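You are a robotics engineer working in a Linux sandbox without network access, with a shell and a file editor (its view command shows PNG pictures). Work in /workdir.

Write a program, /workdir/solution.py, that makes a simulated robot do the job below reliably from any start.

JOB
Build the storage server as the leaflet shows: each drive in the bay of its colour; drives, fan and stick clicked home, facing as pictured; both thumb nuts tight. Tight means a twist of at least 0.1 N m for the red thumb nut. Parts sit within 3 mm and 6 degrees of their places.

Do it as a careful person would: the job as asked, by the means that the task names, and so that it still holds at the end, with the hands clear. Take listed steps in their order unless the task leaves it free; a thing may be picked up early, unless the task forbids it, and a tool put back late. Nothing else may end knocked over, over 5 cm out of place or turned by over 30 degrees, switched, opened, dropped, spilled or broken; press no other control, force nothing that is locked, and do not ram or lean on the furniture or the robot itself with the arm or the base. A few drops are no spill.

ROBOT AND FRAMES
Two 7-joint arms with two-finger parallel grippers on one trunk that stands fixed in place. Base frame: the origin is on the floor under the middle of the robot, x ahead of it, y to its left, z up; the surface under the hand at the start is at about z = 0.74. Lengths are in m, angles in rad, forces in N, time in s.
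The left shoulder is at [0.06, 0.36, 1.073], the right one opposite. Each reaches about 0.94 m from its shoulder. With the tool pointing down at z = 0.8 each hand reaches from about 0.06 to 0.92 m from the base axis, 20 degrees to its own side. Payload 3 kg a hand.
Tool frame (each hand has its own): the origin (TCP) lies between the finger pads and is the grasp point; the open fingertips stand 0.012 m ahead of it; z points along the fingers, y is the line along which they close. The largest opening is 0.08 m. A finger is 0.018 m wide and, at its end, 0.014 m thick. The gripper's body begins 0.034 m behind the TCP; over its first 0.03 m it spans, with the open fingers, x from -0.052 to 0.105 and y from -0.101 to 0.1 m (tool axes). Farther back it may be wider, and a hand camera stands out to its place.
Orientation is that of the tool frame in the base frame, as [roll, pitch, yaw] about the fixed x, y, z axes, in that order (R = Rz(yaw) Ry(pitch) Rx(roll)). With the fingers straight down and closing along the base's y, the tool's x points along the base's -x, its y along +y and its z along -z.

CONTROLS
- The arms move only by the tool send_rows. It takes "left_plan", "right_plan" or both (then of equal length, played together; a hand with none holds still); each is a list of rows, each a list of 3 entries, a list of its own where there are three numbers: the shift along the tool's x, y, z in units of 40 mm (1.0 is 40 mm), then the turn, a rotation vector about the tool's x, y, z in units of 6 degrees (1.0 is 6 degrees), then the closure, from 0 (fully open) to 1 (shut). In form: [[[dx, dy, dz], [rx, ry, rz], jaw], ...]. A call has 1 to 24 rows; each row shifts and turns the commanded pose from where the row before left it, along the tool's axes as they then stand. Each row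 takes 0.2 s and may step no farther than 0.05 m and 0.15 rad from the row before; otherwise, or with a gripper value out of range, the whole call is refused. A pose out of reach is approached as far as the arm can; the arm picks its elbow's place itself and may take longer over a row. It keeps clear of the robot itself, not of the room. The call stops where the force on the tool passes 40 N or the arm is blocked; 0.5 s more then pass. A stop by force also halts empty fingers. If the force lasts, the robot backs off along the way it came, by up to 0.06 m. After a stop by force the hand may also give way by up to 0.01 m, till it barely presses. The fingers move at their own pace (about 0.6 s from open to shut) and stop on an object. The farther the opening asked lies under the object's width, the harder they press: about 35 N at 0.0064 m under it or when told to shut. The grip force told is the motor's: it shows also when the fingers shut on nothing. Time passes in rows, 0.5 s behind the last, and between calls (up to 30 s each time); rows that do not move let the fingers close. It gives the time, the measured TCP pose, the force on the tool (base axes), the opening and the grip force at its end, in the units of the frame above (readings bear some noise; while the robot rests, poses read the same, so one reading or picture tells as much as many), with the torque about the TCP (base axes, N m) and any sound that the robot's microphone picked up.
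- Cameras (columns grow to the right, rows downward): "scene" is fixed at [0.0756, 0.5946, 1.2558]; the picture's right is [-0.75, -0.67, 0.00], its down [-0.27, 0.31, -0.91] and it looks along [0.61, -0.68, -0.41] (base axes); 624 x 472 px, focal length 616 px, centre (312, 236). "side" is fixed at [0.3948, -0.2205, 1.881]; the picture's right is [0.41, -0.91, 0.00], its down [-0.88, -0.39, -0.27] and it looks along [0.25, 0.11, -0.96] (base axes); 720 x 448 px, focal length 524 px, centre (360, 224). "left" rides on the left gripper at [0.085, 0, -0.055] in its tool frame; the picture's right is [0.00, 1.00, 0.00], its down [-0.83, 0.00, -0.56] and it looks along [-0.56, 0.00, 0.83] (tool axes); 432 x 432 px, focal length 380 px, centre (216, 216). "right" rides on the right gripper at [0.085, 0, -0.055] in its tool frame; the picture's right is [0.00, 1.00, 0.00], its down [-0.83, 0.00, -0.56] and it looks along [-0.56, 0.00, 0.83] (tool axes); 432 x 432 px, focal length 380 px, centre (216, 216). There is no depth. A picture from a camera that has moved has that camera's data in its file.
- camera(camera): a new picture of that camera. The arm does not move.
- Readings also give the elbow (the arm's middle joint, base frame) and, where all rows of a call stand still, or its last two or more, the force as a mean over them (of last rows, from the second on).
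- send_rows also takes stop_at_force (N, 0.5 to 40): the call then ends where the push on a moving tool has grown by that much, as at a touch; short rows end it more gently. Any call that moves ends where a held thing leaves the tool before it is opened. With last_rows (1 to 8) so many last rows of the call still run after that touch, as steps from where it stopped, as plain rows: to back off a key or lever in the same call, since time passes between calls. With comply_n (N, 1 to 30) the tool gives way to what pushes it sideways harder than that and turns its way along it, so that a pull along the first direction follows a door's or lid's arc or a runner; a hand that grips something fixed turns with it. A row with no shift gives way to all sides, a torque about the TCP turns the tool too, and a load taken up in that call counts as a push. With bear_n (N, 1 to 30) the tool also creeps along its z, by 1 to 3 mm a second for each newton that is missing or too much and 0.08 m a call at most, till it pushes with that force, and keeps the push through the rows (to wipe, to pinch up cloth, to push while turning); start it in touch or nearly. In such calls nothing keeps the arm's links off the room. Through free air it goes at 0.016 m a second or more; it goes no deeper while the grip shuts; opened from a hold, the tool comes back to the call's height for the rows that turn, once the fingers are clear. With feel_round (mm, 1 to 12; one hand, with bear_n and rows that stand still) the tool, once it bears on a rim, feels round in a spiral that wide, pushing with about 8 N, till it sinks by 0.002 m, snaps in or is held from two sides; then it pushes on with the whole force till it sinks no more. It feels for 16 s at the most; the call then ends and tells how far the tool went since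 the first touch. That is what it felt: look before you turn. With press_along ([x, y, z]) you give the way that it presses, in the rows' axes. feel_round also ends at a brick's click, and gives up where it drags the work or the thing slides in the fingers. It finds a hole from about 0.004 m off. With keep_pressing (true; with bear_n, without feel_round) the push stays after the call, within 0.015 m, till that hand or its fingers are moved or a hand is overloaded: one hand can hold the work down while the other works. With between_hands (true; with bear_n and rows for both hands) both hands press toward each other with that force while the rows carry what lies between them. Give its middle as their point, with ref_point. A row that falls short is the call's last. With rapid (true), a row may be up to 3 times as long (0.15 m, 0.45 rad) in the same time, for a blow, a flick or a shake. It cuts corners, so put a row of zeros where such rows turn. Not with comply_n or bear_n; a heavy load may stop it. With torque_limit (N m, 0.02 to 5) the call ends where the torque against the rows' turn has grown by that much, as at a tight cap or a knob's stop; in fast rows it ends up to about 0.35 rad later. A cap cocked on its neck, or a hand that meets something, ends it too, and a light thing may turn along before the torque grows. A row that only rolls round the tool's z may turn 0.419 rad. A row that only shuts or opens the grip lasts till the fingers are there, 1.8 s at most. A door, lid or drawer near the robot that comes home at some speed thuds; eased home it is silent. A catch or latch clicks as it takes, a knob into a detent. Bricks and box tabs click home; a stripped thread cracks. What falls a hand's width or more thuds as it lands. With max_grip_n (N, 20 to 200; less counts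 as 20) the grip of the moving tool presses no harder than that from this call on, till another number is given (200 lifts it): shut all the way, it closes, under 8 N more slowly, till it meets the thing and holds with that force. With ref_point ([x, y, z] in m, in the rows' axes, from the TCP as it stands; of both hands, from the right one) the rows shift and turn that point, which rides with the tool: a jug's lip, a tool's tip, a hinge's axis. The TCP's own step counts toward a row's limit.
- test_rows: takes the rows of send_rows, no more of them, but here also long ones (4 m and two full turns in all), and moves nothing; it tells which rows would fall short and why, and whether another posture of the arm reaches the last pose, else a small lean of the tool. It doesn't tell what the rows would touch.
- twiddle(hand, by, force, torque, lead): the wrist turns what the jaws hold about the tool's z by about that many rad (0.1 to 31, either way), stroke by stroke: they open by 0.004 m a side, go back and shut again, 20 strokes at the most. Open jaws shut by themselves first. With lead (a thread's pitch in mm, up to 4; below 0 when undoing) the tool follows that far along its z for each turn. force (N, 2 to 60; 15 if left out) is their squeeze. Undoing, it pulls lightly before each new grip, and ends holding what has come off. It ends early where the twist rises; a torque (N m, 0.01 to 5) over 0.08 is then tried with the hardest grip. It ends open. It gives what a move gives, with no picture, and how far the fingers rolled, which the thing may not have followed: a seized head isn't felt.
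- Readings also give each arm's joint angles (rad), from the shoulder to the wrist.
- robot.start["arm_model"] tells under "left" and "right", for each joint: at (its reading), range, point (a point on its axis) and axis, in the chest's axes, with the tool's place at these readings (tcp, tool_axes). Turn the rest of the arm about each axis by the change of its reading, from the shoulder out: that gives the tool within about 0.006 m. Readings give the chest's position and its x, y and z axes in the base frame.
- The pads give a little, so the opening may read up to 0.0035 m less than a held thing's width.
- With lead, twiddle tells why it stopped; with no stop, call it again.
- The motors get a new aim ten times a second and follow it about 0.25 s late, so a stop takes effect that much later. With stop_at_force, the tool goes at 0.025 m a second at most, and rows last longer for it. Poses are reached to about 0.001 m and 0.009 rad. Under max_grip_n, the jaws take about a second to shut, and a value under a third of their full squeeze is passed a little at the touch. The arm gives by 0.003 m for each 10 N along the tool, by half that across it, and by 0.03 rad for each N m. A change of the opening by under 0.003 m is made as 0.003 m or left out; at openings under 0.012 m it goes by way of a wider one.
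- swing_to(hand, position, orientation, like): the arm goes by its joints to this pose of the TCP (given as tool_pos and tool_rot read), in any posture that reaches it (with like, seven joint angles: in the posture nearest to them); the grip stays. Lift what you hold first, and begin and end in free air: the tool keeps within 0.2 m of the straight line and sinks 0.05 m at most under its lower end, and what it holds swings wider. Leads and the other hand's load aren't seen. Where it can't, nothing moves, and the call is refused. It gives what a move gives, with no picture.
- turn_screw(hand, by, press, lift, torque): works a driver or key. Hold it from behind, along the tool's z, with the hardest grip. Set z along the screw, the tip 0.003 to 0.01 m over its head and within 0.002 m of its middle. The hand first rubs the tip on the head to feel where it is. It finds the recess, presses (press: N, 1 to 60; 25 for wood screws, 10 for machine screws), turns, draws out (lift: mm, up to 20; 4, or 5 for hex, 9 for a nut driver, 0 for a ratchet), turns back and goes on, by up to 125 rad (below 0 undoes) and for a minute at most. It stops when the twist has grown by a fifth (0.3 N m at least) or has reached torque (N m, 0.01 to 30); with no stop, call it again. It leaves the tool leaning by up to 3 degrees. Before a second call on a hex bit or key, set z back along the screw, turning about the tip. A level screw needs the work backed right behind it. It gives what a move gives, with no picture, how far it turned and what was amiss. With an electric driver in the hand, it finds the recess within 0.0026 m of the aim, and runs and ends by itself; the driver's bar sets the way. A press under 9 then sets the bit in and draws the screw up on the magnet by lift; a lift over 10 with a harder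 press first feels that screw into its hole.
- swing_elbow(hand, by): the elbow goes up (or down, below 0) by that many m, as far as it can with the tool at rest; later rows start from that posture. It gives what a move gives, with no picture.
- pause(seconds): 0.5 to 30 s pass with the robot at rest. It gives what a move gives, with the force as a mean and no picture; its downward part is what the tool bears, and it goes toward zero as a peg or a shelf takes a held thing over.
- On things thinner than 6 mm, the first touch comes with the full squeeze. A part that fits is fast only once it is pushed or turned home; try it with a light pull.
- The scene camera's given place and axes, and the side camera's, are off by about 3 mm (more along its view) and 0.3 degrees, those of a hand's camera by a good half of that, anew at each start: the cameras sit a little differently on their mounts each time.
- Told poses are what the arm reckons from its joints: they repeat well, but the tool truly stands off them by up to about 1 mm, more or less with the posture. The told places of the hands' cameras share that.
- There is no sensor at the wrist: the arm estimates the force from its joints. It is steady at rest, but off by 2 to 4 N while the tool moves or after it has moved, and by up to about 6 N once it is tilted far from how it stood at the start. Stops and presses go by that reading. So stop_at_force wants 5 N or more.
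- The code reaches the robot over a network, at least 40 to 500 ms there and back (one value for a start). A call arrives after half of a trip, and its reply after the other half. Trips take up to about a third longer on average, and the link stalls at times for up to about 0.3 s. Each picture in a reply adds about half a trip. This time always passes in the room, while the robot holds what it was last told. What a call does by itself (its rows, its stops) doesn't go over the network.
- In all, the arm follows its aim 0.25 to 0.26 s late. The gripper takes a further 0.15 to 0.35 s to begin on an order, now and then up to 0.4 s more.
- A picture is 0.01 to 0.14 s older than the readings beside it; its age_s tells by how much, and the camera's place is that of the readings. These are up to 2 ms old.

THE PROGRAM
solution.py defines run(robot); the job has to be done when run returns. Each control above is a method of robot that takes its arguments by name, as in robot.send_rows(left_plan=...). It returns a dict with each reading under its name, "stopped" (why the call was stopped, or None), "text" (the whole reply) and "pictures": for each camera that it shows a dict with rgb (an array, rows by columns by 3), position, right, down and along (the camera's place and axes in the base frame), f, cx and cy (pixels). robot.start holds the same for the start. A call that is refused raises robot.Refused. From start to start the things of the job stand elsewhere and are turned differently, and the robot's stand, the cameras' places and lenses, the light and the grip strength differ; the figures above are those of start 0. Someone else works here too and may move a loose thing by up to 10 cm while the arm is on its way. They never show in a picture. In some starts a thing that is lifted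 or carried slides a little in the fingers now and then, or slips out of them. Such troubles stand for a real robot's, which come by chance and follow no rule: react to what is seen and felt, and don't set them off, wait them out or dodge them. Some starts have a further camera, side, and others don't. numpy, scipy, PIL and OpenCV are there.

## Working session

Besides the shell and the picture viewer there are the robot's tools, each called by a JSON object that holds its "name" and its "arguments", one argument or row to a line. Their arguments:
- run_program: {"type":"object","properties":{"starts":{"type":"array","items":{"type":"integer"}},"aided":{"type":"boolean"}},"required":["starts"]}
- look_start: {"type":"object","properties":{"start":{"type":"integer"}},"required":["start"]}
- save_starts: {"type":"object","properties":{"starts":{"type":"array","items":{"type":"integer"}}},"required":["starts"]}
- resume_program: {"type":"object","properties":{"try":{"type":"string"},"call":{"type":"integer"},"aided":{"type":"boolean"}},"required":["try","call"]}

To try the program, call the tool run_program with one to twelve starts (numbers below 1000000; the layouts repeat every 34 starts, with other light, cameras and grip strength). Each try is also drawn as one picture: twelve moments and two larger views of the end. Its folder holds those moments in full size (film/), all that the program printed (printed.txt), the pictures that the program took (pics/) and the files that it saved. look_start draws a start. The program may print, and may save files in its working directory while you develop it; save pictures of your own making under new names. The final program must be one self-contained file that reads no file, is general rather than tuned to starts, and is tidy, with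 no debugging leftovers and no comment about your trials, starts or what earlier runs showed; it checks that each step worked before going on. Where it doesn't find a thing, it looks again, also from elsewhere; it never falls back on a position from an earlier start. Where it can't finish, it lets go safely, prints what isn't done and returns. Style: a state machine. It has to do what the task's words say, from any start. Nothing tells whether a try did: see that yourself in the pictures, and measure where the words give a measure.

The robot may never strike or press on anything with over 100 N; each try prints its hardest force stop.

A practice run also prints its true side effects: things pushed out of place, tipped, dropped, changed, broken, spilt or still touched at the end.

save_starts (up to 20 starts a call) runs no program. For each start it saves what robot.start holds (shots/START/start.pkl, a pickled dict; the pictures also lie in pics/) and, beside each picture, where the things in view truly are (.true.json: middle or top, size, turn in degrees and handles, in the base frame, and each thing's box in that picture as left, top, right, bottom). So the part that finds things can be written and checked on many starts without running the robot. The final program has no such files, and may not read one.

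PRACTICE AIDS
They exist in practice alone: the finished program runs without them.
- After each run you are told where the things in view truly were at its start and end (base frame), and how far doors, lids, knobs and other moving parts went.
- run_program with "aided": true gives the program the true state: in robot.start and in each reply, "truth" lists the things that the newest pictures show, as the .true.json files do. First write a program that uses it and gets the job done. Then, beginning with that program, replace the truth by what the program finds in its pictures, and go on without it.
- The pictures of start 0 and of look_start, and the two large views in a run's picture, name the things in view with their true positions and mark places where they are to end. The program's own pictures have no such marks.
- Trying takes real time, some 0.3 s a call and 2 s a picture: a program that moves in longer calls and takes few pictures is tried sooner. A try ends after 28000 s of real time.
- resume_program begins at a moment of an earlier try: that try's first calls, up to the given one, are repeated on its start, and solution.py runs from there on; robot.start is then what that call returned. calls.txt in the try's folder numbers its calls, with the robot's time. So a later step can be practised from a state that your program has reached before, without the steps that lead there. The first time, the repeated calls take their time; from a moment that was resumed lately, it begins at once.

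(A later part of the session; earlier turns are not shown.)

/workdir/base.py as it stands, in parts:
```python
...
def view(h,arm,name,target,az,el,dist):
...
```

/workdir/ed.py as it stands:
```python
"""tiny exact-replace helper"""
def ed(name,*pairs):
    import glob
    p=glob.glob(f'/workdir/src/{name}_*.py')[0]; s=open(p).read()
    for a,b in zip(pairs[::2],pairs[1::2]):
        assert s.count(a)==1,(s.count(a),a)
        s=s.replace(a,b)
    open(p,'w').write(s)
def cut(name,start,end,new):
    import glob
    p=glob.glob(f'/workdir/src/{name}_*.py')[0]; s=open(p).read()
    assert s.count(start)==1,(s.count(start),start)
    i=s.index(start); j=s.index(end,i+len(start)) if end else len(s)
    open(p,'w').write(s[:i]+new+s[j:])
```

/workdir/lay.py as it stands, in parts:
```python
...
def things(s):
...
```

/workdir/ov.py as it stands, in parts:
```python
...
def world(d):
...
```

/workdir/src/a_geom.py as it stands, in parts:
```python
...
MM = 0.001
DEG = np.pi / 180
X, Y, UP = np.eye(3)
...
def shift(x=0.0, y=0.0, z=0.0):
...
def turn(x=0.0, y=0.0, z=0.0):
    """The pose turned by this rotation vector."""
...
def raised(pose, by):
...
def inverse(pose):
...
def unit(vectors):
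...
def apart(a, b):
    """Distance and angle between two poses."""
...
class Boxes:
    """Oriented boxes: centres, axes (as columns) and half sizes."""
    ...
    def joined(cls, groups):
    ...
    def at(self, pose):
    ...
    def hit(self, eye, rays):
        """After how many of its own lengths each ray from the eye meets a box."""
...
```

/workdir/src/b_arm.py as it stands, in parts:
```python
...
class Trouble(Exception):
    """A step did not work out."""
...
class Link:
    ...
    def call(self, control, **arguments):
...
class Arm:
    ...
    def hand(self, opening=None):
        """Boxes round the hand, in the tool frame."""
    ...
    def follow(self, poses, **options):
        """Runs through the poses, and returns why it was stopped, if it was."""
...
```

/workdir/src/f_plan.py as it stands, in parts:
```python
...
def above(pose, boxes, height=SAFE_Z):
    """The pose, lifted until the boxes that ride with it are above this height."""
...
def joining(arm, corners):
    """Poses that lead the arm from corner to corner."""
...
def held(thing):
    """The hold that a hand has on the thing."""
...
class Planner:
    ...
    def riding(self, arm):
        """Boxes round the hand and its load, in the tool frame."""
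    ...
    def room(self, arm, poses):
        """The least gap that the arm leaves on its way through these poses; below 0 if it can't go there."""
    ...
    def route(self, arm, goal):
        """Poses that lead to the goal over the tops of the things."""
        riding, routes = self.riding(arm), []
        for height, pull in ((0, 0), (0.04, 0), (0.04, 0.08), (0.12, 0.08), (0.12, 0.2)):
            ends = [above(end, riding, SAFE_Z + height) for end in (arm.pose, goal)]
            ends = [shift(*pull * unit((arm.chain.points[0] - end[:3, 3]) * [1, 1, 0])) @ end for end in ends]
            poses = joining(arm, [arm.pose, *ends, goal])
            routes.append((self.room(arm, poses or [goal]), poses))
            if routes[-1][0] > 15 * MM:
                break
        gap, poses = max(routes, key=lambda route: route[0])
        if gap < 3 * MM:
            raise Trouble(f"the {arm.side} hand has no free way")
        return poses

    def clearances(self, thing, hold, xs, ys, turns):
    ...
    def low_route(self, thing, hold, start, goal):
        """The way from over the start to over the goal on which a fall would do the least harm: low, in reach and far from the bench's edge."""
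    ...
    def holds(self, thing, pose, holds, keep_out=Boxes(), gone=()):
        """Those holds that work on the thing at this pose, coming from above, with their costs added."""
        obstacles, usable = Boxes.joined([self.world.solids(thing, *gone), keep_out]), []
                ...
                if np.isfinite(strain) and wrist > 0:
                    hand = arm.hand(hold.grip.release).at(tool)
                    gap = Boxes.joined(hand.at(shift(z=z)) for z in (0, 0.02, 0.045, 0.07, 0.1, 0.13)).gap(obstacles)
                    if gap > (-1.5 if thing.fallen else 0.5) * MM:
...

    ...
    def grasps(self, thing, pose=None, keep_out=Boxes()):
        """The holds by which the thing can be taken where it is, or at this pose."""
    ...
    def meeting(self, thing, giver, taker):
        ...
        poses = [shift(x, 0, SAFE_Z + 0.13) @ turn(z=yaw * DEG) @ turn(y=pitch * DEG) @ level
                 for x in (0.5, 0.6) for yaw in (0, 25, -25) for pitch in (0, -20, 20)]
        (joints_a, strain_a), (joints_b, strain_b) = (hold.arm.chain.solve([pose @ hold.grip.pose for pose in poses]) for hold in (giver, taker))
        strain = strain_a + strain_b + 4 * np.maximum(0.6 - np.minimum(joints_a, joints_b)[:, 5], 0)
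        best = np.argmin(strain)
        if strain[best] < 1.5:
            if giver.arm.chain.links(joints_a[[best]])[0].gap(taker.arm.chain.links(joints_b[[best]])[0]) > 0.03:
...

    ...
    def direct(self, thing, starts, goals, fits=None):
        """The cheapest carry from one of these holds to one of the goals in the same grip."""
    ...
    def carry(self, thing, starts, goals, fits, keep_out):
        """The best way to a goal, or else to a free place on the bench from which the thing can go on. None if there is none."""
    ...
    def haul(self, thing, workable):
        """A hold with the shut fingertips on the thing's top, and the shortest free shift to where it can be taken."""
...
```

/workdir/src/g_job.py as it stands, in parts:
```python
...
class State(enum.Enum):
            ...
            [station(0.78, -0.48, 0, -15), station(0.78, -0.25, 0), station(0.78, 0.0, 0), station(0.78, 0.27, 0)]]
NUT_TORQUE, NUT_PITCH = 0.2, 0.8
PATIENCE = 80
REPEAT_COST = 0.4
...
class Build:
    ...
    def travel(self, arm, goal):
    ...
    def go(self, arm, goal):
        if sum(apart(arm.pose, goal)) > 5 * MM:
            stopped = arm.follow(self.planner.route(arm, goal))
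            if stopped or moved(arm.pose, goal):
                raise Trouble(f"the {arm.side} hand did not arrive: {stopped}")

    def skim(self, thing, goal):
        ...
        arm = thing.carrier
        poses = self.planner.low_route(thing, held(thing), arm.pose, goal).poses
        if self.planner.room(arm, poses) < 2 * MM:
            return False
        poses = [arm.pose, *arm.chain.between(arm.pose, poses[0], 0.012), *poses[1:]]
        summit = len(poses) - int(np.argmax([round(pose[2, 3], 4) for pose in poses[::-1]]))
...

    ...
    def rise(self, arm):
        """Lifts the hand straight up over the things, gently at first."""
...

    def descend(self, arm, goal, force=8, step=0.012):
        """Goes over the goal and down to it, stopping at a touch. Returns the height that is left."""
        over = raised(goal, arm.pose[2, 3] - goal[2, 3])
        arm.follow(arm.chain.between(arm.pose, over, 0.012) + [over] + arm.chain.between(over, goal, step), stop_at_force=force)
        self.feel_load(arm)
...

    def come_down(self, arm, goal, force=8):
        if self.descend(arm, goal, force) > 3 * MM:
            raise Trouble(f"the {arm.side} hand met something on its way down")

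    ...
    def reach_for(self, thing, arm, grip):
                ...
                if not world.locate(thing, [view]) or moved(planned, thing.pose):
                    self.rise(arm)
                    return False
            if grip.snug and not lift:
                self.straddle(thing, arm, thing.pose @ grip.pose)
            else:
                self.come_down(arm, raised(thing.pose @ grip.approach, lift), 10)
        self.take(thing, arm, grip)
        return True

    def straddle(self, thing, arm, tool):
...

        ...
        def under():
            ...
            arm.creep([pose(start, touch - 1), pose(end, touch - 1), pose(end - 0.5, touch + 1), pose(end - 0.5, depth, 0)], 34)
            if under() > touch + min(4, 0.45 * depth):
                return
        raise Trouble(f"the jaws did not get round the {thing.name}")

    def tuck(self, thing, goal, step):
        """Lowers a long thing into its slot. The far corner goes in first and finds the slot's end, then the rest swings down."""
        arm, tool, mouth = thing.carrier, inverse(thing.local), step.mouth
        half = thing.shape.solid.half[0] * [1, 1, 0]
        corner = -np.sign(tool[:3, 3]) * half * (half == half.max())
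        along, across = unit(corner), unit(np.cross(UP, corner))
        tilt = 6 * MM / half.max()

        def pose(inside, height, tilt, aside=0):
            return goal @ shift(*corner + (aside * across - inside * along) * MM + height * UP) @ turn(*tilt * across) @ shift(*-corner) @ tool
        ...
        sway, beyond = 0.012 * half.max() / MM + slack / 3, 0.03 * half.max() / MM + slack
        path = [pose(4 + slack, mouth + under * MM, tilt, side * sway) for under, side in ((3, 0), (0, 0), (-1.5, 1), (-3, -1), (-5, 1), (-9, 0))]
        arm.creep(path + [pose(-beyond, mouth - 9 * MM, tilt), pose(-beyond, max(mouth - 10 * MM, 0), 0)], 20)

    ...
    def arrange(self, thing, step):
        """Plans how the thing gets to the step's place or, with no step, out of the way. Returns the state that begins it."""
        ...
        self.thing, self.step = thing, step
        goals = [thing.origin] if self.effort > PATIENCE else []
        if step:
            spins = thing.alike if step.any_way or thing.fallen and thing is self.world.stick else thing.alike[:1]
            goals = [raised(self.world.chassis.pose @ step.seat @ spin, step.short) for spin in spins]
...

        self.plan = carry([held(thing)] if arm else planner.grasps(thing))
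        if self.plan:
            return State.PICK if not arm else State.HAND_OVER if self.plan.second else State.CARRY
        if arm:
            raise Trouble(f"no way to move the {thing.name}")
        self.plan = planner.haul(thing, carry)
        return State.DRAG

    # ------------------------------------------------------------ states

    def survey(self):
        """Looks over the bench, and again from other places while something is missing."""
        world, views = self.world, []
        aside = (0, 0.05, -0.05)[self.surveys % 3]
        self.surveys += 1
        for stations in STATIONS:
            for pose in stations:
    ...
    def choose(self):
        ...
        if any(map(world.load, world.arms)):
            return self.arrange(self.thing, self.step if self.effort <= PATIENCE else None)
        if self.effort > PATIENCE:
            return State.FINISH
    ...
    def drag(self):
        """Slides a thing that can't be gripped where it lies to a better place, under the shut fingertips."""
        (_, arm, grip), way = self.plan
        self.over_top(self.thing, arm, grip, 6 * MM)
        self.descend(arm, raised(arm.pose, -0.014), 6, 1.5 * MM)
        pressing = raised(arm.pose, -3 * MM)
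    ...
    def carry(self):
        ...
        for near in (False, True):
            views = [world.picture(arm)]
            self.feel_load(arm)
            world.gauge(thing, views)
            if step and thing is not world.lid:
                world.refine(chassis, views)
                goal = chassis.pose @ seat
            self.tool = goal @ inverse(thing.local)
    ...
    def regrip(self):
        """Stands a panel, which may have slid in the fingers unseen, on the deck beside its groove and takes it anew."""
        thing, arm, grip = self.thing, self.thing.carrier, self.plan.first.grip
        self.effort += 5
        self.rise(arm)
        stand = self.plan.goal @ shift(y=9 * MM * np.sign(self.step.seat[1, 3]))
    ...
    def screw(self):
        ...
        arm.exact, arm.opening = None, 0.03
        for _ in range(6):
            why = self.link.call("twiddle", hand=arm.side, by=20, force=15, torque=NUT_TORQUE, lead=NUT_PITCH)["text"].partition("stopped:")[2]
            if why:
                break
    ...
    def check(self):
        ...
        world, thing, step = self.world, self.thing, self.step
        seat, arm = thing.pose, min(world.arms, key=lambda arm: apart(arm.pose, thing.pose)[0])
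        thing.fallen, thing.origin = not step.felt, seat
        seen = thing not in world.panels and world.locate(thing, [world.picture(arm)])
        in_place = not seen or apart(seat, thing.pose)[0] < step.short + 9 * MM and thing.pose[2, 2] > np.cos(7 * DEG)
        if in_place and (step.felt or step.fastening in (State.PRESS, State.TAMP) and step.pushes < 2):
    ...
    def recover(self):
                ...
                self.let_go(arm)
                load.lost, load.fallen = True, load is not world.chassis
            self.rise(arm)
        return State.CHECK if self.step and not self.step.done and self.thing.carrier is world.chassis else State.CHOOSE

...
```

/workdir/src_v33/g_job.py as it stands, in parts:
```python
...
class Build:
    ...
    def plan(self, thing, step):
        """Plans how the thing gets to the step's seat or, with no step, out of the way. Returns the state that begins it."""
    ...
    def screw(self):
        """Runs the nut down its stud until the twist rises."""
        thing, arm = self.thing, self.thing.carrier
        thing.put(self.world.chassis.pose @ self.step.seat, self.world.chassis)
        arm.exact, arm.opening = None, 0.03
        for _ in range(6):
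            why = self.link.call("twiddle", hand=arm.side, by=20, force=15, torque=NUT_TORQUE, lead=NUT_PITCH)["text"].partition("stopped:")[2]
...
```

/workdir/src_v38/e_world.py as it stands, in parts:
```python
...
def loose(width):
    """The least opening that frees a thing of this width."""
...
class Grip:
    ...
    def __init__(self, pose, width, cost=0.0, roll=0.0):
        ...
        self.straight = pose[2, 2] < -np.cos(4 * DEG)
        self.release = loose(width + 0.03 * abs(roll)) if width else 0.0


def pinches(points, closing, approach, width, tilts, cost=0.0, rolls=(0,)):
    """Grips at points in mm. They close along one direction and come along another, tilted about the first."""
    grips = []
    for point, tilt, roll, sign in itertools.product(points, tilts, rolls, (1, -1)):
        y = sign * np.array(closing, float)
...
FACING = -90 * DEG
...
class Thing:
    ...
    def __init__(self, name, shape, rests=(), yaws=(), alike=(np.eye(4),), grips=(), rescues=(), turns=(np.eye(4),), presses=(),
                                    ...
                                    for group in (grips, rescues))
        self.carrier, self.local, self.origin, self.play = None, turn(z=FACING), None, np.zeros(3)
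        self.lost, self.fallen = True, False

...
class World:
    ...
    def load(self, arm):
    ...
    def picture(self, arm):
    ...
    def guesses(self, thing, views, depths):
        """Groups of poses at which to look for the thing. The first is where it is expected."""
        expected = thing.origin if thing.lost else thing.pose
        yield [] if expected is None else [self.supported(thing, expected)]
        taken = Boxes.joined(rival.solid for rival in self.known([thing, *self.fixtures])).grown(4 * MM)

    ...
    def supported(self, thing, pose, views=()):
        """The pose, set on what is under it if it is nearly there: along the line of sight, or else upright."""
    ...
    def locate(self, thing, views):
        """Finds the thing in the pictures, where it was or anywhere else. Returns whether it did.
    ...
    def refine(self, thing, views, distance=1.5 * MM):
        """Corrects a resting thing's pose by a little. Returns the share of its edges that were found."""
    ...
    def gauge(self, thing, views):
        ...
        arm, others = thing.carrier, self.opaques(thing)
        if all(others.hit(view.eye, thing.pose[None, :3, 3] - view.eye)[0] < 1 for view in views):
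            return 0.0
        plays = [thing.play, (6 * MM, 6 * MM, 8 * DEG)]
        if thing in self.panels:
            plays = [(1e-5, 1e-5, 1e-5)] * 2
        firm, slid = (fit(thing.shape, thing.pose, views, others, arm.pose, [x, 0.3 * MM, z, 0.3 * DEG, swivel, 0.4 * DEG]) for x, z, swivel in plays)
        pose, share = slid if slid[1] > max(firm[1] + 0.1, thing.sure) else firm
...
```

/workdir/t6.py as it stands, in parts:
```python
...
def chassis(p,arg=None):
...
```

```bash
cd /workdir && cat > tmp/e4.py <<'EOF'
from ed import *
ed('g','''        poses = self.planner.low_route(thing, held(thing), arm.pose, goal).poses
        if self.planner.room(arm, poses) < 2 * MM:
            return False
''','''        route = self.planner.low_route(thing, held(thing), arm.pose, goal)
        ways = ([raised(pose, extra) for pose in route.poses] for extra in (0, 0.015, 0.04))
        poses = next((way for way in ways if self.planner.room(arm, way) > 2 * MM), None)
        if not poses:
            return False
''',
'''    def descend(self, arm, goal, force=8, step=0.012):
        """Goes over the goal and down to it, stopping at a touch. Returns the height that is left."""
        over = raised(goal, arm.pose[2, 3] - goal[2, 3])
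''','''    def descend(self, arm, goal, force=8, step=0.012, up=UP):
        """Goes over the goal and down to it, stopping at a touch. Returns the height that is left."""
        over = shift(*up * (arm.pose[2, 3] - goal[2, 3]) / up[2]) @ goal
''','''    def come_down(self, arm, goal, force=8):
        if self.descend(arm, goal, force) > 3 * MM:
''','''    def come_down(self, arm, goal, force=8, up=UP):
        if self.descend(arm, goal, force, up=up) > 3 * MM:
''','''                self.come_down(arm, raised(thing.pose @ grip.approach, lift), 10)
''','''                up = grip.way_out(thing.pose)
                self.come_down(arm, shift(*lift * up) @ thing.pose @ grip.approach, 10, up)
''','''            if under() > touch + min(4, 0.45 * depth):
                return
        raise Trouble(f"the jaws did not get round the {thing.name}")
''','''            if under() > touch + min(4, 0.45 * depth):
                break
''',
'The far corner goes in first','The corner under the hand goes in first','corner = -np.sign(tool[:3, 3])','corner = np.sign(tool[:3, 3])',
'''        tilt = 6 * MM / half.max()

        def pose(inside, height, tilt, aside=0):''','''
        def pose(inside, height, aside=0, tilt=8 * DEG):''',
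'''mouth + under * MM, tilt, side * sway)''','''mouth + under * MM, side * sway)''',
'''[pose(-beyond, mouth - 9 * MM, tilt), pose(-beyond, max(mouth - 10 * MM, 0), 0)]''','''[pose(-beyond, mouth - 9 * MM), pose(-beyond, max(mouth - 10 * MM, 0), tilt=0)]''',
'''        thing, arm, grip = self.thing, self.thing.carrier, self.plan.first.grip
        self.effort += 5
''','''        thing, arm = self.thing, self.thing.carrier
        grip = min(thing.grips, key=lambda grip: sum(apart(grip.pose, inverse(thing.local))))
        self.effort += 5
''',
'NUT_TORQUE, NUT_PITCH = 0.2, 0.8\n','NUT_PITCH = 0.8\nTWISTS = ((15, 0.2), (15, 0.2), (40, 0.2), (40, 0.18), (40, 0.16), (40, 0.14), (40, 0.14))\n',
'''        for _ in range(6):
            why = self.link.call("twiddle", hand=arm.side, by=20, force=15, torque=NUT_TORQUE, lead=NUT_PITCH)["text"].partition("stopped:")[2]
''','''        for squeeze, torque in TWISTS:
            why = self.link.call("twiddle", hand=arm.side, by=20, force=squeeze, torque=torque, lead=NUT_PITCH)["text"].partition("stopped:")[2]
''',
'''        self.plan = carry([held(thing)] if arm else planner.grasps(thing))
        if self.plan:
            return State.PICK if not arm else State.HAND_OVER if self.plan.second else State.CARRY
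        if arm:
            raise Trouble(f"no way to move the {thing.name}")
        self.plan = planner.haul(thing, carry)
        return State.DRAG
''','''        self.plan = carry([held(thing)] if arm else planner.grasps(thing))
        if self.plan:
            return State.PICK if not arm else State.HAND_OVER if self.plan.second else State.CARRY
        if arm:
            return self.put_back(thing)
        self.plan = planner.haul(thing, carry)
        return State.DRAG

    def put_back(self, thing):
        """A held thing that can't go on returns to where it was taken, to be taken another way."""
        self.effort += 5
        self.plan = self.planner.direct(thing, [held(thing)], [thing.origin])
        if not self.plan:
            raise Trouble(f"no way to move the {thing.name}")
        return State.CARRY
''',
'''        goals = [thing.origin] if self.effort > PATIENCE else []
        if step:
''','''        goals = []
        if step:
''',
'''            return self.arrange(self.thing, self.step if self.effort <= PATIENCE else None)
''','''            return self.arrange(self.thing, self.step) if self.effort <= PATIENCE else self.put_back(self.thing)
''',
'''            self.rise(arm)
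            self.travel(arm, above(planned, self.planner.riding(arm)))
        for near''','''            self.rise(arm)
            over = above(planned, self.planner.riding(arm))
            if not self.planner.route(arm, over):
                return self.put_back(thing)
            self.travel(arm, over)
        for near''',
'''            stopped = arm.follow(self.planner.route(arm, goal))
''','''            poses = self.planner.route(arm, goal)
            stopped = arm.follow(poses) if poses else "no free way"
''',
'''        (_, arm, grip), way = self.plan
''','''        (_, arm, grip), way = self.plan
        self.effort += 8
''',
'''                load.lost, load.fallen = True, load is not world.chassis
''','''                load.lost, load.fallen = True, load is not world.chassis
                load.seat = self.step and self.step.seat
''',
'''        seen = thing not in world.panels and world.locate(thing, [world.picture(arm)])
''','''        views = [world.picture(arm)]
        world.refine(world.chassis, views)
        seat = thing.pose
        thing.fallen, thing.origin = not step.felt, seat
        seen = thing not in world.panels and world.locate(thing, views)
''','''        seat, arm = thing.pose, min(world.arms, key=lambda arm: apart(arm.pose, thing.pose)[0])
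        thing.fallen, thing.origin = not step.felt, seat
''','''        arm = min(world.arms, key=lambda arm: apart(arm.pose, thing.pose)[0])
''')
ed('f','''"""Poses that lead to the goal over the tops of the things."""''','''"""Poses that lead to the goal over the tops of the things, if there is a way."""''',
'''            poses = joining(arm, [arm.pose, *ends, goal])
            routes.append((self.room(arm, poses or [goal]), poses))
''','''            poses = joining(arm, [arm.pose, *ends, goal]) or [goal]
            routes.append((self.room(arm, poses), poses))
''','''        if gap < 3 * MM:
            raise Trouble(f"the {arm.side} hand has no free way")
        return poses
''','''        return poses if gap > 3 * MM else None
''',
'''                    hand = arm.hand(hold.grip.release).at(tool)
                    gap = Boxes.joined(hand.at(shift(z=z)) for z in''','''                    hand, up = arm.hand(hold.grip.release).at(tool), hold.grip.way_out(pose)
                    gap = Boxes.joined(hand.at(shift(*out * up)) for out in''',
'for x in (0.5, 0.6) for yaw','for x in (0.5, 0.59, 0.68) for yaw',
'''        best = np.argmin(strain)
''','''        best = np.argmin(strain + 10 * (strain > 1.5) - 3 * np.array(poses)[:, 0, 3])
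''')
ed('e','''        self.release = loose(width + 0.03 * abs(roll)) if width else 0.0
''','''        self.release = loose(width + 0.03 * abs(roll)) if width else 0.0

    def way_out(self, pose):
        """The steepest way up along the gripped faces of a thing in this pose."""
        closing = (pose @ self.pose)[:3, 1]
        return unit(UP - closing[2] * closing)
''','''        self.carrier, self.local, self.origin, self.play = None, turn(z=FACING), None, np.zeros(3)
''','''        self.carrier, self.local, self.play = None, turn(z=FACING), np.zeros(3)
        self.origin = self.seat = None
''','''The first is where it is expected."""''','''The first is where it is expected; one that slipped may be back or home."""''',
'''        yield [] if expected is None else [self.supported(thing, expected)]
''','''        home = [self.chassis.pose @ thing.seat] if thing.lost and thing.seat is not None else []
        yield [] if expected is None else [self.supported(thing, expected), *home]
''','''        if all(others.hit(view.eye, thing.pose[None, :3, 3] - view.eye)[0] < 1 for view in views):
''','''        if thing in self.panels or all(others.hit(view.eye, thing.pose[None, :3, 3] - view.eye)[0] < 1 for view in views):
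''','''        plays = [thing.play, (6 * MM, 6 * MM, 8 * DEG)]
        if thing in self.panels:
            plays = [(1e-5, 1e-5, 1e-5)] * 2
''','''        plays = [thing.play, (6 * MM, 6 * MM, 8 * DEG)]
''')
EOF
PYTHONPATH=$PYTHONPATH:. python tmp/e4.py && grep -n "def best_fit" -A32 src/c_see.py && python tplan.py 3 4
```

```text
420:def best_fit(shape, guesses, views, others, depths, expected, fallen):
421-    """Fits the likeliest guesses. Returns the best pose and its mark from 0 to 1."""
422-    def likeness(pose):
423-        return colour_match(shape.upper_spots(pose), np.eye(3)[None], np.zeros((1, 3)), views, depths, expected)[0]
424-
425-    ranked = sorted(((likeness(pose), pose) for pose in guesses), key=lambda guess: -guess[0])
426-    results = [(None, 0.0)]
427-    for (value, guess), askew in itertools.product(ranked[:5], {False, fallen}):
428-        if value > 0.8 * ranked[0][0]:
429-            pose, share = fit(shape, guess, views, others, shape.middle(guess), shape.doubt(5 * MM, askew))
430-            results.append((pose, float(np.sqrt(likeness(pose) * share)) - 0.05 * askew))
431-    return max(results, key=lambda result: result[1])
3: thum r0 z68/83 R(0.60,-0.54)|slide r0 12/12 |thum r23!3.3 z17/55 HIGH-16 R(0.72,-0.32)|blue l0 z126/49|gree l0 z92/26|yell l0 z126/44|red l0 z92/26|fan l30!2.5>r>l z100/39 l0|dust l0 z75/25|side r0|side r0|lid r0 z160/49|thum r0 z157/30|thum r0 z157/74|boot l33 z55/48| 26s route0.4s
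4: thum r0 z68/62 R(0.68,-0.64)|thum r0 z55/53 R(0.72,-0.64)|slide r0 70/70 |blue r0 z130/52|gree r15 z92/28|yell r0 z130/43|red r0 z92/26|fan l30v!4.0>r>l z56/41 l0 R(0.58,0.25)|fan r15 z73/89|dust l0 z75/25|side r0|side r0|lid r0 z160/52|thum r0 z157/44|thum r0 z157/72|boot l33 z55/48| 28s route0.5s
```

```bash
cd /workdir && python mk.py
```

```text
2316 lines
```

{"name": "run_program", "arguments": {
  "starts": [1074,1075,1076,1077,1078,1079,1080,1081,1082,1083,1084,1085],
  "aided": true
}}

```text
start 1074: the program ran to its end; ended at 1647 s after 446 calls; force stops 3, the hardest at 45 N; side effects: none; picture: runs/039_start1074/film.png
truly, at the start (base frame, m): server chassis middle [0.67, -0.123, 0.812], turned -103.0 degrees; dust filter middle [0.725, 0.145, 0.792], turned -90.0 degrees; clear side panel middle [0.586, -0.42, 0.795], turned -90.0 degrees; clear side panel middle [0.634, -0.42, 0.795], turned -90.0 degrees; server lid middle [0.906, -0.515, 0.754], turned 18.0 degrees; red taped drive middle [0.61, 0.111, 0.794], turned -90.0 degrees; yellow taped drive middle [0.61, 0.205, 0.794], turned -90.0 degrees; green taped drive middle [0.61, 0.064, 0.794], turned -90.0 degrees; blue taped drive middle [0.61, 0.158, 0.794], turned -90.0 degrees; server fan middle [0.61, 0.263, 0.755], turned 90.0 degrees; red thumb nut middle [0.796, 0.129, 0.747], turned 99.0 degrees; red thumb nut middle [0.534, -0.253, 0.747], turned -178.0 degrees; purple boot stick middle [0.71, 0.205, 0.765], turned -90.0 degrees
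truly, at the end (base frame, m): server chassis middle [0.603, -0.13, 0.812], turned -90.0 degrees; dust filter middle [0.616, -0.045, 0.816], turned -90.0 degrees; clear side panel middle [0.562, -0.13, 0.819], turned -90.0 degrees; clear side panel middle [0.671, -0.13, 0.819], turned -90.0 degrees; server lid middle [0.617, -0.13, 0.886], turned -90.0 degrees; red taped drive middle [0.616, -0.082, 0.82], turned -90.0 degrees; yellow taped drive middle [0.616, -0.114, 0.82], turned -90.0 degrees; green taped drive middle [0.617, -0.146, 0.82], turned -90.0 degrees; blue taped drive middle [0.617, -0.178, 0.82], turned -89.0 degrees; server fan middle [0.617, -0.217, 0.808], turned -90.0 degrees; red thumb nut middle [0.616, -0.013, 0.883], turned 86.0 degrees; red thumb nut middle [0.617, -0.247, 0.883], turned -158.0 degrees; purple boot stick middle [0.538, -0.216, 0.789], turned -90.0 degrees
truly, parts that move: shipping carton right flap turns from 0 (shut) to 200 (open) degrees: 150 at the start, 150 to 150 on the way, 150 at the end
INSERT: the fan did not reach its place
INSERT: the fan did not reach its place
CHECK: the fan is not home
CHECK: the fan is not home
INSERT: the fan did not reach its place
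CHECK: the side panel is not home
The server is built.

start 1075: the program ran to its end; ended at 1362 s after 354 calls; force stops 0; side effects: none; picture: runs/039_start1075/film.png
truly, at the start (base frame, m): server chassis middle [0.755, -0.063, 0.812], turned -100.0 degrees; dust filter middle [0.775, 0.195, 0.792], turned -90.0 degrees; clear side panel middle [0.636, -0.37, 0.795], turned -90.0 degrees; clear side panel middle [0.684, -0.37, 0.795], turned -90.0 degrees; server lid middle [0.822, -0.377, 0.754], turned -85.0 degrees; red taped drive middle [0.66, 0.161, 0.794], turned -90.0 degrees; yellow taped drive middle [0.66, 0.255, 0.794], turned -90.0 degrees; green taped drive middle [0.66, 0.114, 0.794], turned -90.0 degrees; blue taped drive middle [0.66, 0.208, 0.794], turned -90.0 degrees; server fan middle [0.888, 0.224, 0.752], turned -128.0 degrees; red thumb nut middle [0.604, -0.067, 0.747], turned 53.0 degrees; red thumb nut middle [0.892, -0.118, 0.747], turned -8.0 degrees; purple boot stick middle [0.76, 0.255, 0.765], turned -90.0 degrees
truly, at the end (base frame, m): server chassis middle [0.649, -0.076, 0.812], turned -90.0 degrees; dust filter middle [0.664, 0.008, 0.816], turned -90.0 degrees; clear side panel middle [0.61, -0.077, 0.819], turned -90.0 degrees; clear side panel middle [0.716, -0.077, 0.819], turned -90.0 degrees; server lid middle [0.663, -0.077, 0.886], turned -90.0 degrees; red taped drive middle [0.663, -0.028, 0.82], turned -90.0 degrees; yellow taped drive middle [0.663, -0.06, 0.82], turned -90.0 degrees; green taped drive middle [0.663, -0.092, 0.82], turned -90.0 degrees; blue taped drive middle [0.663, -0.124, 0.82], turned -90.0 degrees; server fan middle [0.663, -0.163, 0.808], turned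 -90.0 degrees; red thumb nut middle [0.663, 0.041, 0.883], turned 44.0 degrees; red thumb nut middle [0.663, -0.193, 0.883], turned 90.0 degrees; purple boot stick middle [0.585, -0.161, 0.789], turned -91.0 degrees
truly, parts that move: shipping carton right flap turns from 0 (shut) to 200 (open) degrees: 150 at the start, 150 to 150 on the way, 150 at the end
The server is built.

start 1076: the program ran to its end; ended at 1301 s after 354 calls; force stops 0; side effects: none; picture: runs/039_start1076/film.png
truly, at the start (base frame, m): server chassis middle [0.768, -0.08, 0.812], turned -90.0 degrees; dust filter middle [0.775, 0.195, 0.792], turned -90.0 degrees; clear side panel middle [0.636, -0.37, 0.795], turned -90.0 degrees; clear side panel middle [0.684, -0.37, 0.795], turned -90.0 degrees; server lid middle [0.821, -0.437, 0.754], turned -71.0 degrees; red taped drive middle [0.66, 0.161, 0.794], turned -90.0 degrees; yellow taped drive middle [0.66, 0.255, 0.794], turned -90.0 degrees; green taped drive middle [0.66, 0.114, 0.794], turned -90.0 degrees; blue taped drive middle [0.66, 0.208, 0.794], turned -90.0 degrees; server fan middle [0.626, 0.038, 0.752], turned 77.0 degrees; red thumb nut middle [0.895, -0.216, 0.747], turned -131.0 degrees; red thumb nut middle [0.625, -0.15, 0.747], turned 166.0 degrees; purple boot stick middle [0.76, 0.255, 0.765], turned -90.0 degrees
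truly, at the end (base frame, m): server chassis middle [0.654, -0.079, 0.812], turned -90.0 degrees; dust filter middle [0.669, 0.005, 0.816], turned -90.0 degrees; clear side panel middle [0.614, -0.079, 0.819], turned -90.0 degrees; clear side panel middle [0.721, -0.08, 0.819], turned -90.0 degrees; server lid middle [0.668, -0.078, 0.886], turned -91.0 degrees; red taped drive middle [0.668, -0.031, 0.82], turned -90.0 degrees; yellow taped drive middle [0.668, -0.063, 0.82], turned -90.0 degrees; green taped drive middle [0.668, -0.095, 0.82], turned -90.0 degrees; blue taped drive middle [0.668, -0.127, 0.82], turned -90.0 degrees; server fan middle [0.667, -0.166, 0.808], turned -91.0 degrees; red thumb nut middle [0.669, 0.038, 0.883], turned -89.0 degrees; red thumb nut middle [0.667, -0.196, 0.883], turned 179.0 degrees; purple boot stick middle [0.59, -0.163, 0.789], turned -90.0 degrees
truly, parts that move: shipping carton right flap turns from 0 (shut) to 200 (open) degrees: 150 at the start, 150 to 150 on the way, 150 at the end
INSERT: the fan did not reach its place
The server is built.

start 1077: the program ran to its end; ended at 1982 s after 565 calls; force stops 1, the hardest at 40 N; side effects: wnas stick on the floor; picture: runs/039_start1077/film.png
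truly, at the start (base frame, m): server chassis middle [0.805, -0.115, 0.812], turned -78.0 degrees; dust filter middle [0.775, 0.145, 0.792], turned -90.0 degrees; clear side panel middle [0.636, -0.42, 0.795], turned -90.0 degrees; clear side panel middle [0.684, -0.42, 0.795], turned -90.0 degrees; server lid middle [0.927, -0.489, 0.754], turned 39.0 degrees; red taped drive middle [0.66, 0.111, 0.794], turned -90.0 degrees; yellow taped drive middle [0.66, 0.205, 0.794], turned -90.0 degrees; green taped drive middle [0.66, 0.064, 0.794], turned -90.0 degrees; blue taped drive middle [0.66, 0.158, 0.794], turned -90.0 degrees; server fan middle [0.623, 0.271, 0.755], turned 91.0 degrees; red thumb nut middle [0.618, -0.014, 0.747], turned -152.0 degrees; red thumb nut middle [0.656, -0.229, 0.747], turned 2.0 degrees; purple boot stick middle [0.76, 0.205, 0.765], turned -90.0 degrees
truly, at the end (base frame, m): server chassis middle [0.656, -0.128, 0.812], turned -87.0 degrees; dust filter middle [0.665, -0.042, 0.816], turned -86.0 degrees; clear side panel middle [0.615, -0.13, 0.819], turned -87.0 degrees; clear side panel middle [0.721, -0.124, 0.819], turned -87.0 degrees; server lid middle [0.67, -0.126, 0.886], turned 93.0 degrees; red taped drive middle [0.667, -0.079, 0.82], turned -87.0 degrees; yellow taped drive middle [0.669, -0.111, 0.82], turned -87.0 degrees; green taped drive middle [0.671, -0.143, 0.82], turned -87.0 degrees; blue taped drive middle [0.672, -0.175, 0.82], turned -87.0 degrees; server fan middle [0.675, -0.214, 0.808], turned -87.0 degrees; red thumb nut middle [0.663, -0.01, 0.883], turned -157.0 degrees; red thumb nut middle [0.676, -0.244, 0.883], turned -8.0 degrees; purple boot stick middle [0.201, -0.153, 0.004], turned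 -4.0 degrees
truly, parts that move: shipping carton right flap turns from 0 (shut) to 200 (open) degrees: 150 at the start, 150 to 150 on the way, 150 at the end
CHECK: the boot stick is not home
CHECK: the boot stick is not home
SURVEY: not found: boot stick
SURVEY: not found: boot stick
SURVEY: not found: boot stick
SURVEY: not found: boot stick
CHOOSE: no way to take the boot stick
CHOOSE: no way to take the boot stick
Not done: boot stick

start 1078: the program ran to its end; ended at 921 s after 297 calls; force stops 2, the hardest at 40 N; side effects: wnas lid on the floor; picture: runs/039_start1078/film.png
truly, at the start (base frame, m): server chassis middle [0.725, -0.037, 0.812], turned -97.0 degrees; dust filter middle [0.725, 0.245, 0.792], turned -90.0 degrees; clear side panel middle [0.586, -0.32, 0.795], turned -90.0 degrees; clear side panel middle [0.634, -0.32, 0.795], turned -90.0 degrees; server lid middle [0.867, -0.388, 0.754], turned -17.0 degrees; red taped drive middle [0.61, 0.211, 0.794], turned -90.0 degrees; yellow taped drive middle [0.61, 0.305, 0.794], turned -90.0 degrees; green taped drive middle [0.61, 0.164, 0.794], turned -90.0 degrees; blue taped drive middle [0.61, 0.258, 0.794], turned -90.0 degrees; server fan middle [0.8, 0.288, 0.755], turned 0.0 degrees; red thumb nut middle [0.822, 0.15, 0.747], turned 25.0 degrees; red thumb nut middle [0.546, -0.408, 0.747], turned 57.0 degrees; purple boot stick middle [0.71, 0.305, 0.765], turned -90.0 degrees; leaflet middle [0.974, -0.036, 0.873], turned -95.0 degrees
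truly, at the end (base frame, m): server chassis middle [0.589, 0.014, 0.812], turned -81.0 degrees; dust filter middle [0.591, 0.1, 0.816], turned -82.0 degrees; clear side panel middle [0.552, 0.008, 0.819], turned -81.0 degrees; clear side panel middle [0.657, 0.024, 0.819], turned -81.0 degrees; server lid middle [0.571, 0.011, 0.016], turned 161.0 degrees; red taped drive middle [0.596, 0.063, 0.82], turned -81.0 degrees; yellow taped drive middle [0.601, 0.032, 0.82], turned -82.0 degrees; green taped drive middle [0.605, 0.0, 0.82], turned -81.0 degrees; blue taped drive middle [0.61, -0.032, 0.82], turned -81.0 degrees; server fan middle [0.616, -0.07, 0.808], turned -81.0 degrees; red thumb nut middle [0.822, 0.15, 0.747], turned 25.0 degrees; red thumb nut middle [0.637, -0.138, 0.747], turned -95.0 degrees; purple boot stick middle [0.71, 0.305, 0.765], turned -90.0 degrees
truly, parts that move: shipping carton right flap turns from 0 (shut) to 200 (open) degrees: 150 at the start, 150 to 150 on the way, 150 at the end
CARRY: the fan slipped out
CARRY: the right hand did not get through: stopped in row 4 (right hand): the force on the tool passed its limit at 40 N (the readings are from after the stop); the commanded pose is now the measured one
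INSERT: the lid did not reach its place
CHECK: the thumb nut is not home
CHOOSE: no way to take the thumb nut
CHOOSE: no way to take the thumb nut
CHOOSE: no way to take the thumb nut
CHOOSE: no way to take the thumb nut
CHOOSE: no way to take the thumb nut
CHOOSE: no way to take the thumb nut
CHOOSE: no way to take the thumb nut
CHOOSE: no way to take the thumb nut
CHOOSE: no way to take the thumb nut
CHOOSE: no way to take the thumb nut
Not done: thumb nut, thumb nut, boot stick

start 1079: the program ran to its end; ended at 1476 s after 407 calls; force stops 0; side effects: none; picture: runs/039_start1079/film.png
truly, at the start (base frame, m): server chassis middle [0.827, -0.084, 0.812], turned -85.0 degrees; dust filter middle [0.775, 0.195, 0.792], turned -90.0 degrees; clear side panel middle [0.636, -0.37, 0.795], turned -90.0 degrees; clear side panel middle [0.684, -0.37, 0.795], turned -90.0 degrees; server lid middle [0.861, -0.382, 0.754], turned -98.0 degrees; red taped drive middle [0.66, 0.161, 0.794], turned -90.0 degrees; yellow taped drive middle [0.66, 0.255, 0.794], turned -90.0 degrees; green taped drive middle [0.66, 0.114, 0.794], turned -90.0 degrees; blue taped drive middle [0.66, 0.208, 0.794], turned -90.0 degrees; server fan middle [0.648, -0.06, 0.752], turned -135.0 degrees; red thumb nut middle [0.655, 0.023, 0.747], turned -16.0 degrees; red thumb nut middle [0.647, -0.2, 0.747], turned -100.0 degrees; purple boot stick middle [0.76, 0.255, 0.765], turned -90.0 degrees
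truly, at the end (base frame, m): server chassis middle [0.653, -0.075, 0.812], turned -89.0 degrees; dust filter middle [0.665, 0.01, 0.816], turned -89.0 degrees; clear side panel middle [0.616, -0.076, 0.819], turned -89.0 degrees; clear side panel middle [0.72, -0.074, 0.819], turned -89.0 degrees; server lid middle [0.667, -0.074, 0.886], turned -89.0 degrees; red taped drive middle [0.666, -0.026, 0.82], turned -89.0 degrees; yellow taped drive middle [0.667, -0.058, 0.82], turned -89.0 degrees; green taped drive middle [0.667, -0.09, 0.82], turned -89.0 degrees; blue taped drive middle [0.668, -0.122, 0.82], turned -88.0 degrees; server fan middle [0.669, -0.161, 0.808], turned -89.0 degrees; red thumb nut middle [0.669, -0.191, 0.883], turned 31.0 degrees; red thumb nut middle [0.665, 0.043, 0.883], turned -117.0 degrees; purple boot stick middle [0.591, -0.162, 0.789], turned -89.0 degrees
truly, parts that move: shipping carton right flap turns from 0 (shut) to 200 (open) degrees: 150 at the start, 150 to 150 on the way, 150 at the end
The server is built.

start 1080: the program ran to its end; ended at 1340 s after 368 calls; force stops 0; side effects: none; picture: runs/039_start1080/film.png
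truly, at the start (base frame, m): server chassis middle [0.702, -0.036, 0.812], turned -93.0 degrees; dust filter middle [0.725, 0.245, 0.792], turned -90.0 degrees; clear side panel middle [0.586, -0.32, 0.795], turned -90.0 degrees; clear side panel middle [0.634, -0.32, 0.795], turned -90.0 degrees; server lid middle [0.8, -0.345, 0.754], turned 87.0 degrees; red taped drive middle [0.61, 0.211, 0.794], turned -90.0 degrees; yellow taped drive middle [0.61, 0.305, 0.794], turned -90.0 degrees; green taped drive middle [0.61, 0.164, 0.794], turned -90.0 degrees; blue taped drive middle [0.61, 0.258, 0.794], turned -90.0 degrees; server fan middle [0.686, 0.384, 0.755], turned 90.0 degrees; red thumb nut middle [0.853, 0.109, 0.747], turned -140.0 degrees; red thumb nut middle [0.843, 0.065, 0.747], turned 117.0 degrees; purple boot stick middle [0.71, 0.305, 0.765], turned -90.0 degrees
truly, at the end (base frame, m): server chassis middle [0.601, -0.031, 0.812], turned -91.0 degrees; dust filter middle [0.616, 0.054, 0.816], turned -91.0 degrees; clear side panel middle [0.56, -0.03, 0.819], turned -91.0 degrees; clear side panel middle [0.666, -0.031, 0.819], turned -91.0 degrees; server lid middle [0.615, -0.031, 0.886], turned 89.0 degrees; red taped drive middle [0.615, 0.017, 0.82], turned -91.0 degrees; yellow taped drive middle [0.615, -0.015, 0.82], turned -91.0 degrees; green taped drive middle [0.615, -0.047, 0.82], turned -90.0 degrees; blue taped drive middle [0.614, -0.079, 0.82], turned -90.0 degrees; server fan middle [0.614, -0.118, 0.808], turned -91.0 degrees; red thumb nut middle [0.614, -0.148, 0.883], turned -37.0 degrees; red thumb nut middle [0.616, 0.086, 0.883], turned -143.0 degrees; purple boot stick middle [0.536, -0.115, 0.79], turned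 -90.0 degrees
truly, parts that move: shipping carton right flap turns from 0 (shut) to 200 (open) degrees: 150 at the start, 150 to 150 on the way, 150 at the end
INSERT: the thumb nut did not reach its place
The server is built.

start 1081: the program ran to its end; ended at 1139 s after 352 calls; force stops 0; side effects: none; picture: runs/039_start1081/film.png
truly, at the start (base frame, m): server chassis middle [0.718, -0.08, 0.812], turned -90.0 degrees; dust filter middle [0.725, 0.195, 0.792], turned -90.0 degrees; clear side panel middle [0.586, -0.37, 0.795], turned -90.0 degrees; clear side panel middle [0.634, -0.37, 0.795], turned -90.0 degrees; server lid middle [0.763, -0.413, 0.754], turned -87.0 degrees; red taped drive middle [0.61, 0.161, 0.794], turned -90.0 degrees; yellow taped drive middle [0.61, 0.255, 0.794], turned -90.0 degrees; green taped drive middle [0.61, 0.114, 0.794], turned -90.0 degrees; blue taped drive middle [0.61, 0.208, 0.794], turned -90.0 degrees; server fan middle [0.565, 0.013, 0.752], turned -130.0 degrees; red thumb nut middle [0.573, -0.138, 0.747], turned -111.0 degrees; red thumb nut middle [0.84, -0.138, 0.747], turned 97.0 degrees; purple boot stick middle [0.71, 0.255, 0.765], turned -90.0 degrees
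truly, at the end (base frame, m): server chassis middle [0.603, -0.078, 0.812], turned -89.0 degrees; dust filter middle [0.621, 0.089, 0.76], turned -88.0 degrees; clear side panel middle [0.586, -0.37, 0.795], turned -90.0 degrees; clear side panel middle [0.634, -0.37, 0.795], turned -90.0 degrees; server lid middle [0.763, -0.413, 0.754], turned -87.0 degrees; red taped drive middle [0.617, -0.03, 0.82], turned -89.0 degrees; yellow taped drive middle [0.617, -0.062, 0.82], turned -90.0 degrees; green taped drive middle [0.618, -0.094, 0.82], turned -89.0 degrees; blue taped drive middle [0.618, -0.126, 0.82], turned -89.0 degrees; server fan middle [0.618, -0.165, 0.808], turned -89.0 degrees; red thumb nut middle [0.676, -0.522, 0.747], turned -96.0 degrees; red thumb nut middle [0.695, -0.562, 0.747], turned 96.0 degrees; purple boot stick middle [0.71, 0.255, 0.765], turned -90.0 degrees
truly, parts that move: shipping carton right flap turns from 0 (shut) to 200 (open) degrees: 150 at the start, 150 to 150 on the way, 150 at the end
CARRY: the thumb nut slipped out
CARRY: the yellow drive slipped out
CARRY: the dust filter slipped out
CARRY: the dust filter slipped out
CHOOSE: no way to take the dust filter
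CHOOSE: no way to take the dust filter
CHOOSE: no way to take the dust filter
CHOOSE: no way to take the dust filter
CHOOSE: no way to take the dust filter
CHOOSE: no way to take the dust filter
CHOOSE: no way to take the dust filter
CHOOSE: no way to take the dust filter
CHOOSE: no way to take the dust filter
Not done: dust filter, side panel, side panel, lid, thumb nut, thumb nut, boot stick

start 1082: the program ran to its end; ended at 1425 s after 395 calls; force stops 0; side effects: none; picture: runs/039_start1082/film.png
truly, at the start (base frame, m): server chassis middle [0.629, 0.017, 0.812], turned 89.0 degrees; dust filter middle [0.725, 0.295, 0.792], turned -90.0 degrees; clear side panel middle [0.586, -0.27, 0.795], turned -90.0 degrees; clear side panel middle [0.634, -0.27, 0.795], turned -90.0 degrees; server lid middle [0.826, -0.362, 0.754], turned -50.0 degrees; red taped drive middle [0.61, 0.261, 0.794], turned -90.0 degrees; yellow taped drive middle [0.61, 0.355, 0.794], turned -90.0 degrees; green taped drive middle [0.61, 0.214, 0.794], turned -90.0 degrees; blue taped drive middle [0.61, 0.308, 0.794], turned -90.0 degrees; server fan middle [0.812, 0.078, 0.752], turned -91.0 degrees; red thumb nut middle [0.541, 0.178, 0.747], turned 136.0 degrees; red thumb nut middle [0.785, -0.033, 0.747], turned -99.0 degrees; purple boot stick middle [0.71, 0.355, 0.765], turned -90.0 degrees
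truly, at the end (base frame, m): server chassis middle [0.6, 0.019, 0.812], turned -86.0 degrees; dust filter middle [0.609, 0.105, 0.817], turned -86.0 degrees; clear side panel middle [0.56, 0.016, 0.819], turned -86.0 degrees; clear side panel middle [0.669, 0.025, 0.819], turned -86.0 degrees; server lid middle [0.614, 0.02, 0.886], turned -85.0 degrees; red taped drive middle [0.611, 0.068, 0.82], turned -85.0 degrees; yellow taped drive middle [0.613, 0.036, 0.82], turned -85.0 degrees; green taped drive middle [0.616, 0.005, 0.82], turned -86.0 degrees; blue taped drive middle [0.618, -0.027, 0.82], turned -85.0 degrees; server fan middle [0.621, -0.066, 0.808], turned -86.0 degrees; red thumb nut middle [0.605, 0.137, 0.883], turned 124.0 degrees; red thumb nut middle [0.623, -0.096, 0.883], turned -116.0 degrees; purple boot stick middle [0.898, 0.011, 0.749], turned -94.0 degrees
truly, parts that move: shipping carton right flap turns from 0 (shut) to 200 (open) degrees: 150 at the start, 150 to 150 on the way, 150 at the end
CARRY: the boot stick slipped out
CHOOSE: no way to take the boot stick
CHOOSE: no way to take the boot stick
CHOOSE: no way to take the boot stick
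CHOOSE: no way to take the boot stick
CHOOSE: no way to take the boot stick
CHOOSE: no way to take the boot stick
CHOOSE: no way to take the boot stick
CHOOSE: no way to take the boot stick
CHOOSE: no way to take the boot stick
CHOOSE: no way to take the boot stick
Not done: boot stick

start 1083: the program ran to its end; ended at 1298 s after 388 calls; force stops 6, the hardest at 45 N; side effects: none; picture: runs/039_start1083/film.png
truly, at the start (base frame, m): server chassis middle [0.694, -0.037, 0.812], turned -21.0 degrees; dust filter middle [0.725, 0.195, 0.792], turned -90.0 degrees; clear side panel middle [0.586, -0.37, 0.795], turned -90.0 degrees; clear side panel middle [0.634, -0.37, 0.795], turned -90.0 degrees; server lid middle [0.865, -0.447, 0.754], turned -12.0 degrees; red taped drive middle [0.61, 0.161, 0.794], turned -90.0 degrees; yellow taped drive middle [0.61, 0.255, 0.794], turned -90.0 degrees; green taped drive middle [0.61, 0.114, 0.794], turned -90.0 degrees; blue taped drive middle [0.61, 0.208, 0.794], turned -90.0 degrees; server fan middle [0.829, 0.142, 0.755], turned 0.0 degrees; red thumb nut middle [0.562, -0.209, 0.747], turned 121.0 degrees; red thumb nut middle [0.525, -0.287, 0.747], turned -178.0 degrees; purple boot stick middle [0.71, 0.255, 0.765], turned -90.0 degrees; leaflet middle [1.007, -0.087, 0.873], turned -88.0 degrees
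truly, at the end (base frame, m): 
truly, parts that move: shipping carton right flap turns from 0 (shut) to 200 (open) degrees: 150 at the start, 150 to 150 on the way, 150 at the end
PICK: the left hand missed the fan
CHECK: the fan is not home
CHECK: the thumb nut is not home
CHOOSE: no way to take the thumb nut
CHOOSE: no way to take the thumb nut
CHOOSE: no way to take the thumb nut
CHOOSE: no way to take the thumb nut
CHOOSE: no way to take the thumb nut
CHOOSE: no way to take the thumb nut
CHOOSE: no way to take the thumb nut
CHOOSE: no way to take the thumb nut
CHOOSE: no way to take the thumb nut
CHOOSE: no way to take the thumb nut
Not done: thumb nut, boot stick

start 1084: the program ran to its end; ended at 1437 s after 351 calls; force stops 0; side effects: none; picture: runs/039_start1084/film.png
truly, at the start (base frame, m): server chassis middle [0.817, -0.143, 0.812], turned -94.0 degrees; dust filter middle [0.775, 0.145, 0.792], turned -90.0 degrees; clear side panel middle [0.636, -0.42, 0.795], turned -90.0 degrees; clear side panel middle [0.684, -0.42, 0.795], turned -90.0 degrees; server lid middle [0.876, -0.498, 0.754], turned 64.0 degrees; red taped drive middle [0.66, 0.111, 0.794], turned -90.0 degrees; yellow taped drive middle [0.66, 0.205, 0.794], turned -90.0 degrees; green taped drive middle [0.66, 0.064, 0.794], turned -90.0 degrees; blue taped drive middle [0.66, 0.158, 0.794], turned -90.0 degrees; server fan middle [0.573, 0.248, 0.754], turned -180.0 degrees; red thumb nut middle [0.663, -0.137, 0.747], turned 78.0 degrees; red thumb nut middle [0.609, -0.182, 0.747], turned 57.0 degrees; purple boot stick middle [0.76, 0.205, 0.765], turned -90.0 degrees
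truly, at the end (base frame, m): server chassis middle [0.654, -0.135, 0.812], turned -91.0 degrees; dust filter middle [0.669, -0.05, 0.816], turned -91.0 degrees; clear side panel middle [0.616, -0.134, 0.819], turned -91.0 degrees; clear side panel middle [0.721, -0.135, 0.819], turned -91.0 degrees; server lid middle [0.668, -0.135, 0.886], turned 90.0 degrees; red taped drive middle [0.669, -0.087, 0.82], turned -91.0 degrees; yellow taped drive middle [0.668, -0.119, 0.82], turned -90.0 degrees; green taped drive middle [0.668, -0.151, 0.82], turned -91.0 degrees; blue taped drive middle [0.667, -0.183, 0.82], turned -91.0 degrees; server fan middle [0.667, -0.222, 0.808], turned -91.0 degrees; red thumb nut middle [0.669, -0.018, 0.883], turned 66.0 degrees; red thumb nut middle [0.667, -0.252, 0.883], turned 137.0 degrees; purple boot stick middle [0.587, -0.219, 0.789], turned -91.0 degrees
truly, parts that move: shipping carton right flap turns from 0 (shut) to 200 (open) degrees: 150 at the start, 150 to 150 on the way, 150 at the end
The server is built.

start 1085: the program ran to its end; ended at 1335 s after 367 calls; force stops 1, the hardest at 40 N; side effects: none; picture: runs/039_start1085/film.png
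truly, at the start (base frame, m): server chassis middle [0.732, -0.128, 0.812], turned -83.0 degrees; dust filter middle [0.775, 0.145, 0.792], turned -90.0 degrees; clear side panel middle [0.636, -0.42, 0.795], turned -90.0 degrees; clear side panel middle [0.684, -0.42, 0.795], turned -90.0 degrees; server lid middle [0.94, -0.491, 0.754], turned -4.0 degrees; red taped drive middle [0.66, 0.111, 0.794], turned -90.0 degrees; yellow taped drive middle [0.66, 0.205, 0.794], turned -90.0 degrees; green taped drive middle [0.66, 0.064, 0.794], turned -90.0 degrees; blue taped drive middle [0.66, 0.158, 0.794], turned -90.0 degrees; server fan middle [0.657, 0.263, 0.755], turned 90.0 degrees; red thumb nut middle [0.597, -0.215, 0.747], turned 59.0 degrees; red thumb nut middle [0.875, -0.182, 0.747], turned -102.0 degrees; purple boot stick middle [0.76, 0.205, 0.765], turned -90.0 degrees
truly, at the end (base frame, m): server chassis middle [0.651, -0.13, 0.812], turned -89.0 degrees; dust filter middle [0.664, -0.045, 0.816], turned -89.0 degrees; clear side panel middle [0.612, -0.13, 0.819], turned -89.0 degrees; clear side panel middle [0.718, -0.128, 0.819], turned -89.0 degrees; server lid middle [0.665, -0.13, 0.886], turned -89.0 degrees; red taped drive middle [0.664, -0.081, 0.82], turned -90.0 degrees; yellow taped drive middle [0.665, -0.113, 0.82], turned -90.0 degrees; green taped drive middle [0.665, -0.145, 0.82], turned -90.0 degrees; blue taped drive middle [0.665, -0.177, 0.82], turned -89.0 degrees; server fan middle [0.666, -0.216, 0.808], turned -89.0 degrees; red thumb nut middle [0.664, -0.012, 0.883], turned 136.0 degrees; red thumb nut middle [0.666, -0.246, 0.883], turned 151.0 degrees; purple boot stick middle [0.586, -0.214, 0.789],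 turned -90.0 degrees
truly, parts that move: shipping carton right flap turns from 0 (shut) to 200 (open) degrees: 150 at the start, 150 to 150 on the way, 150 at the end
INSERT: the boot stick did not reach its place
The server is built.
```

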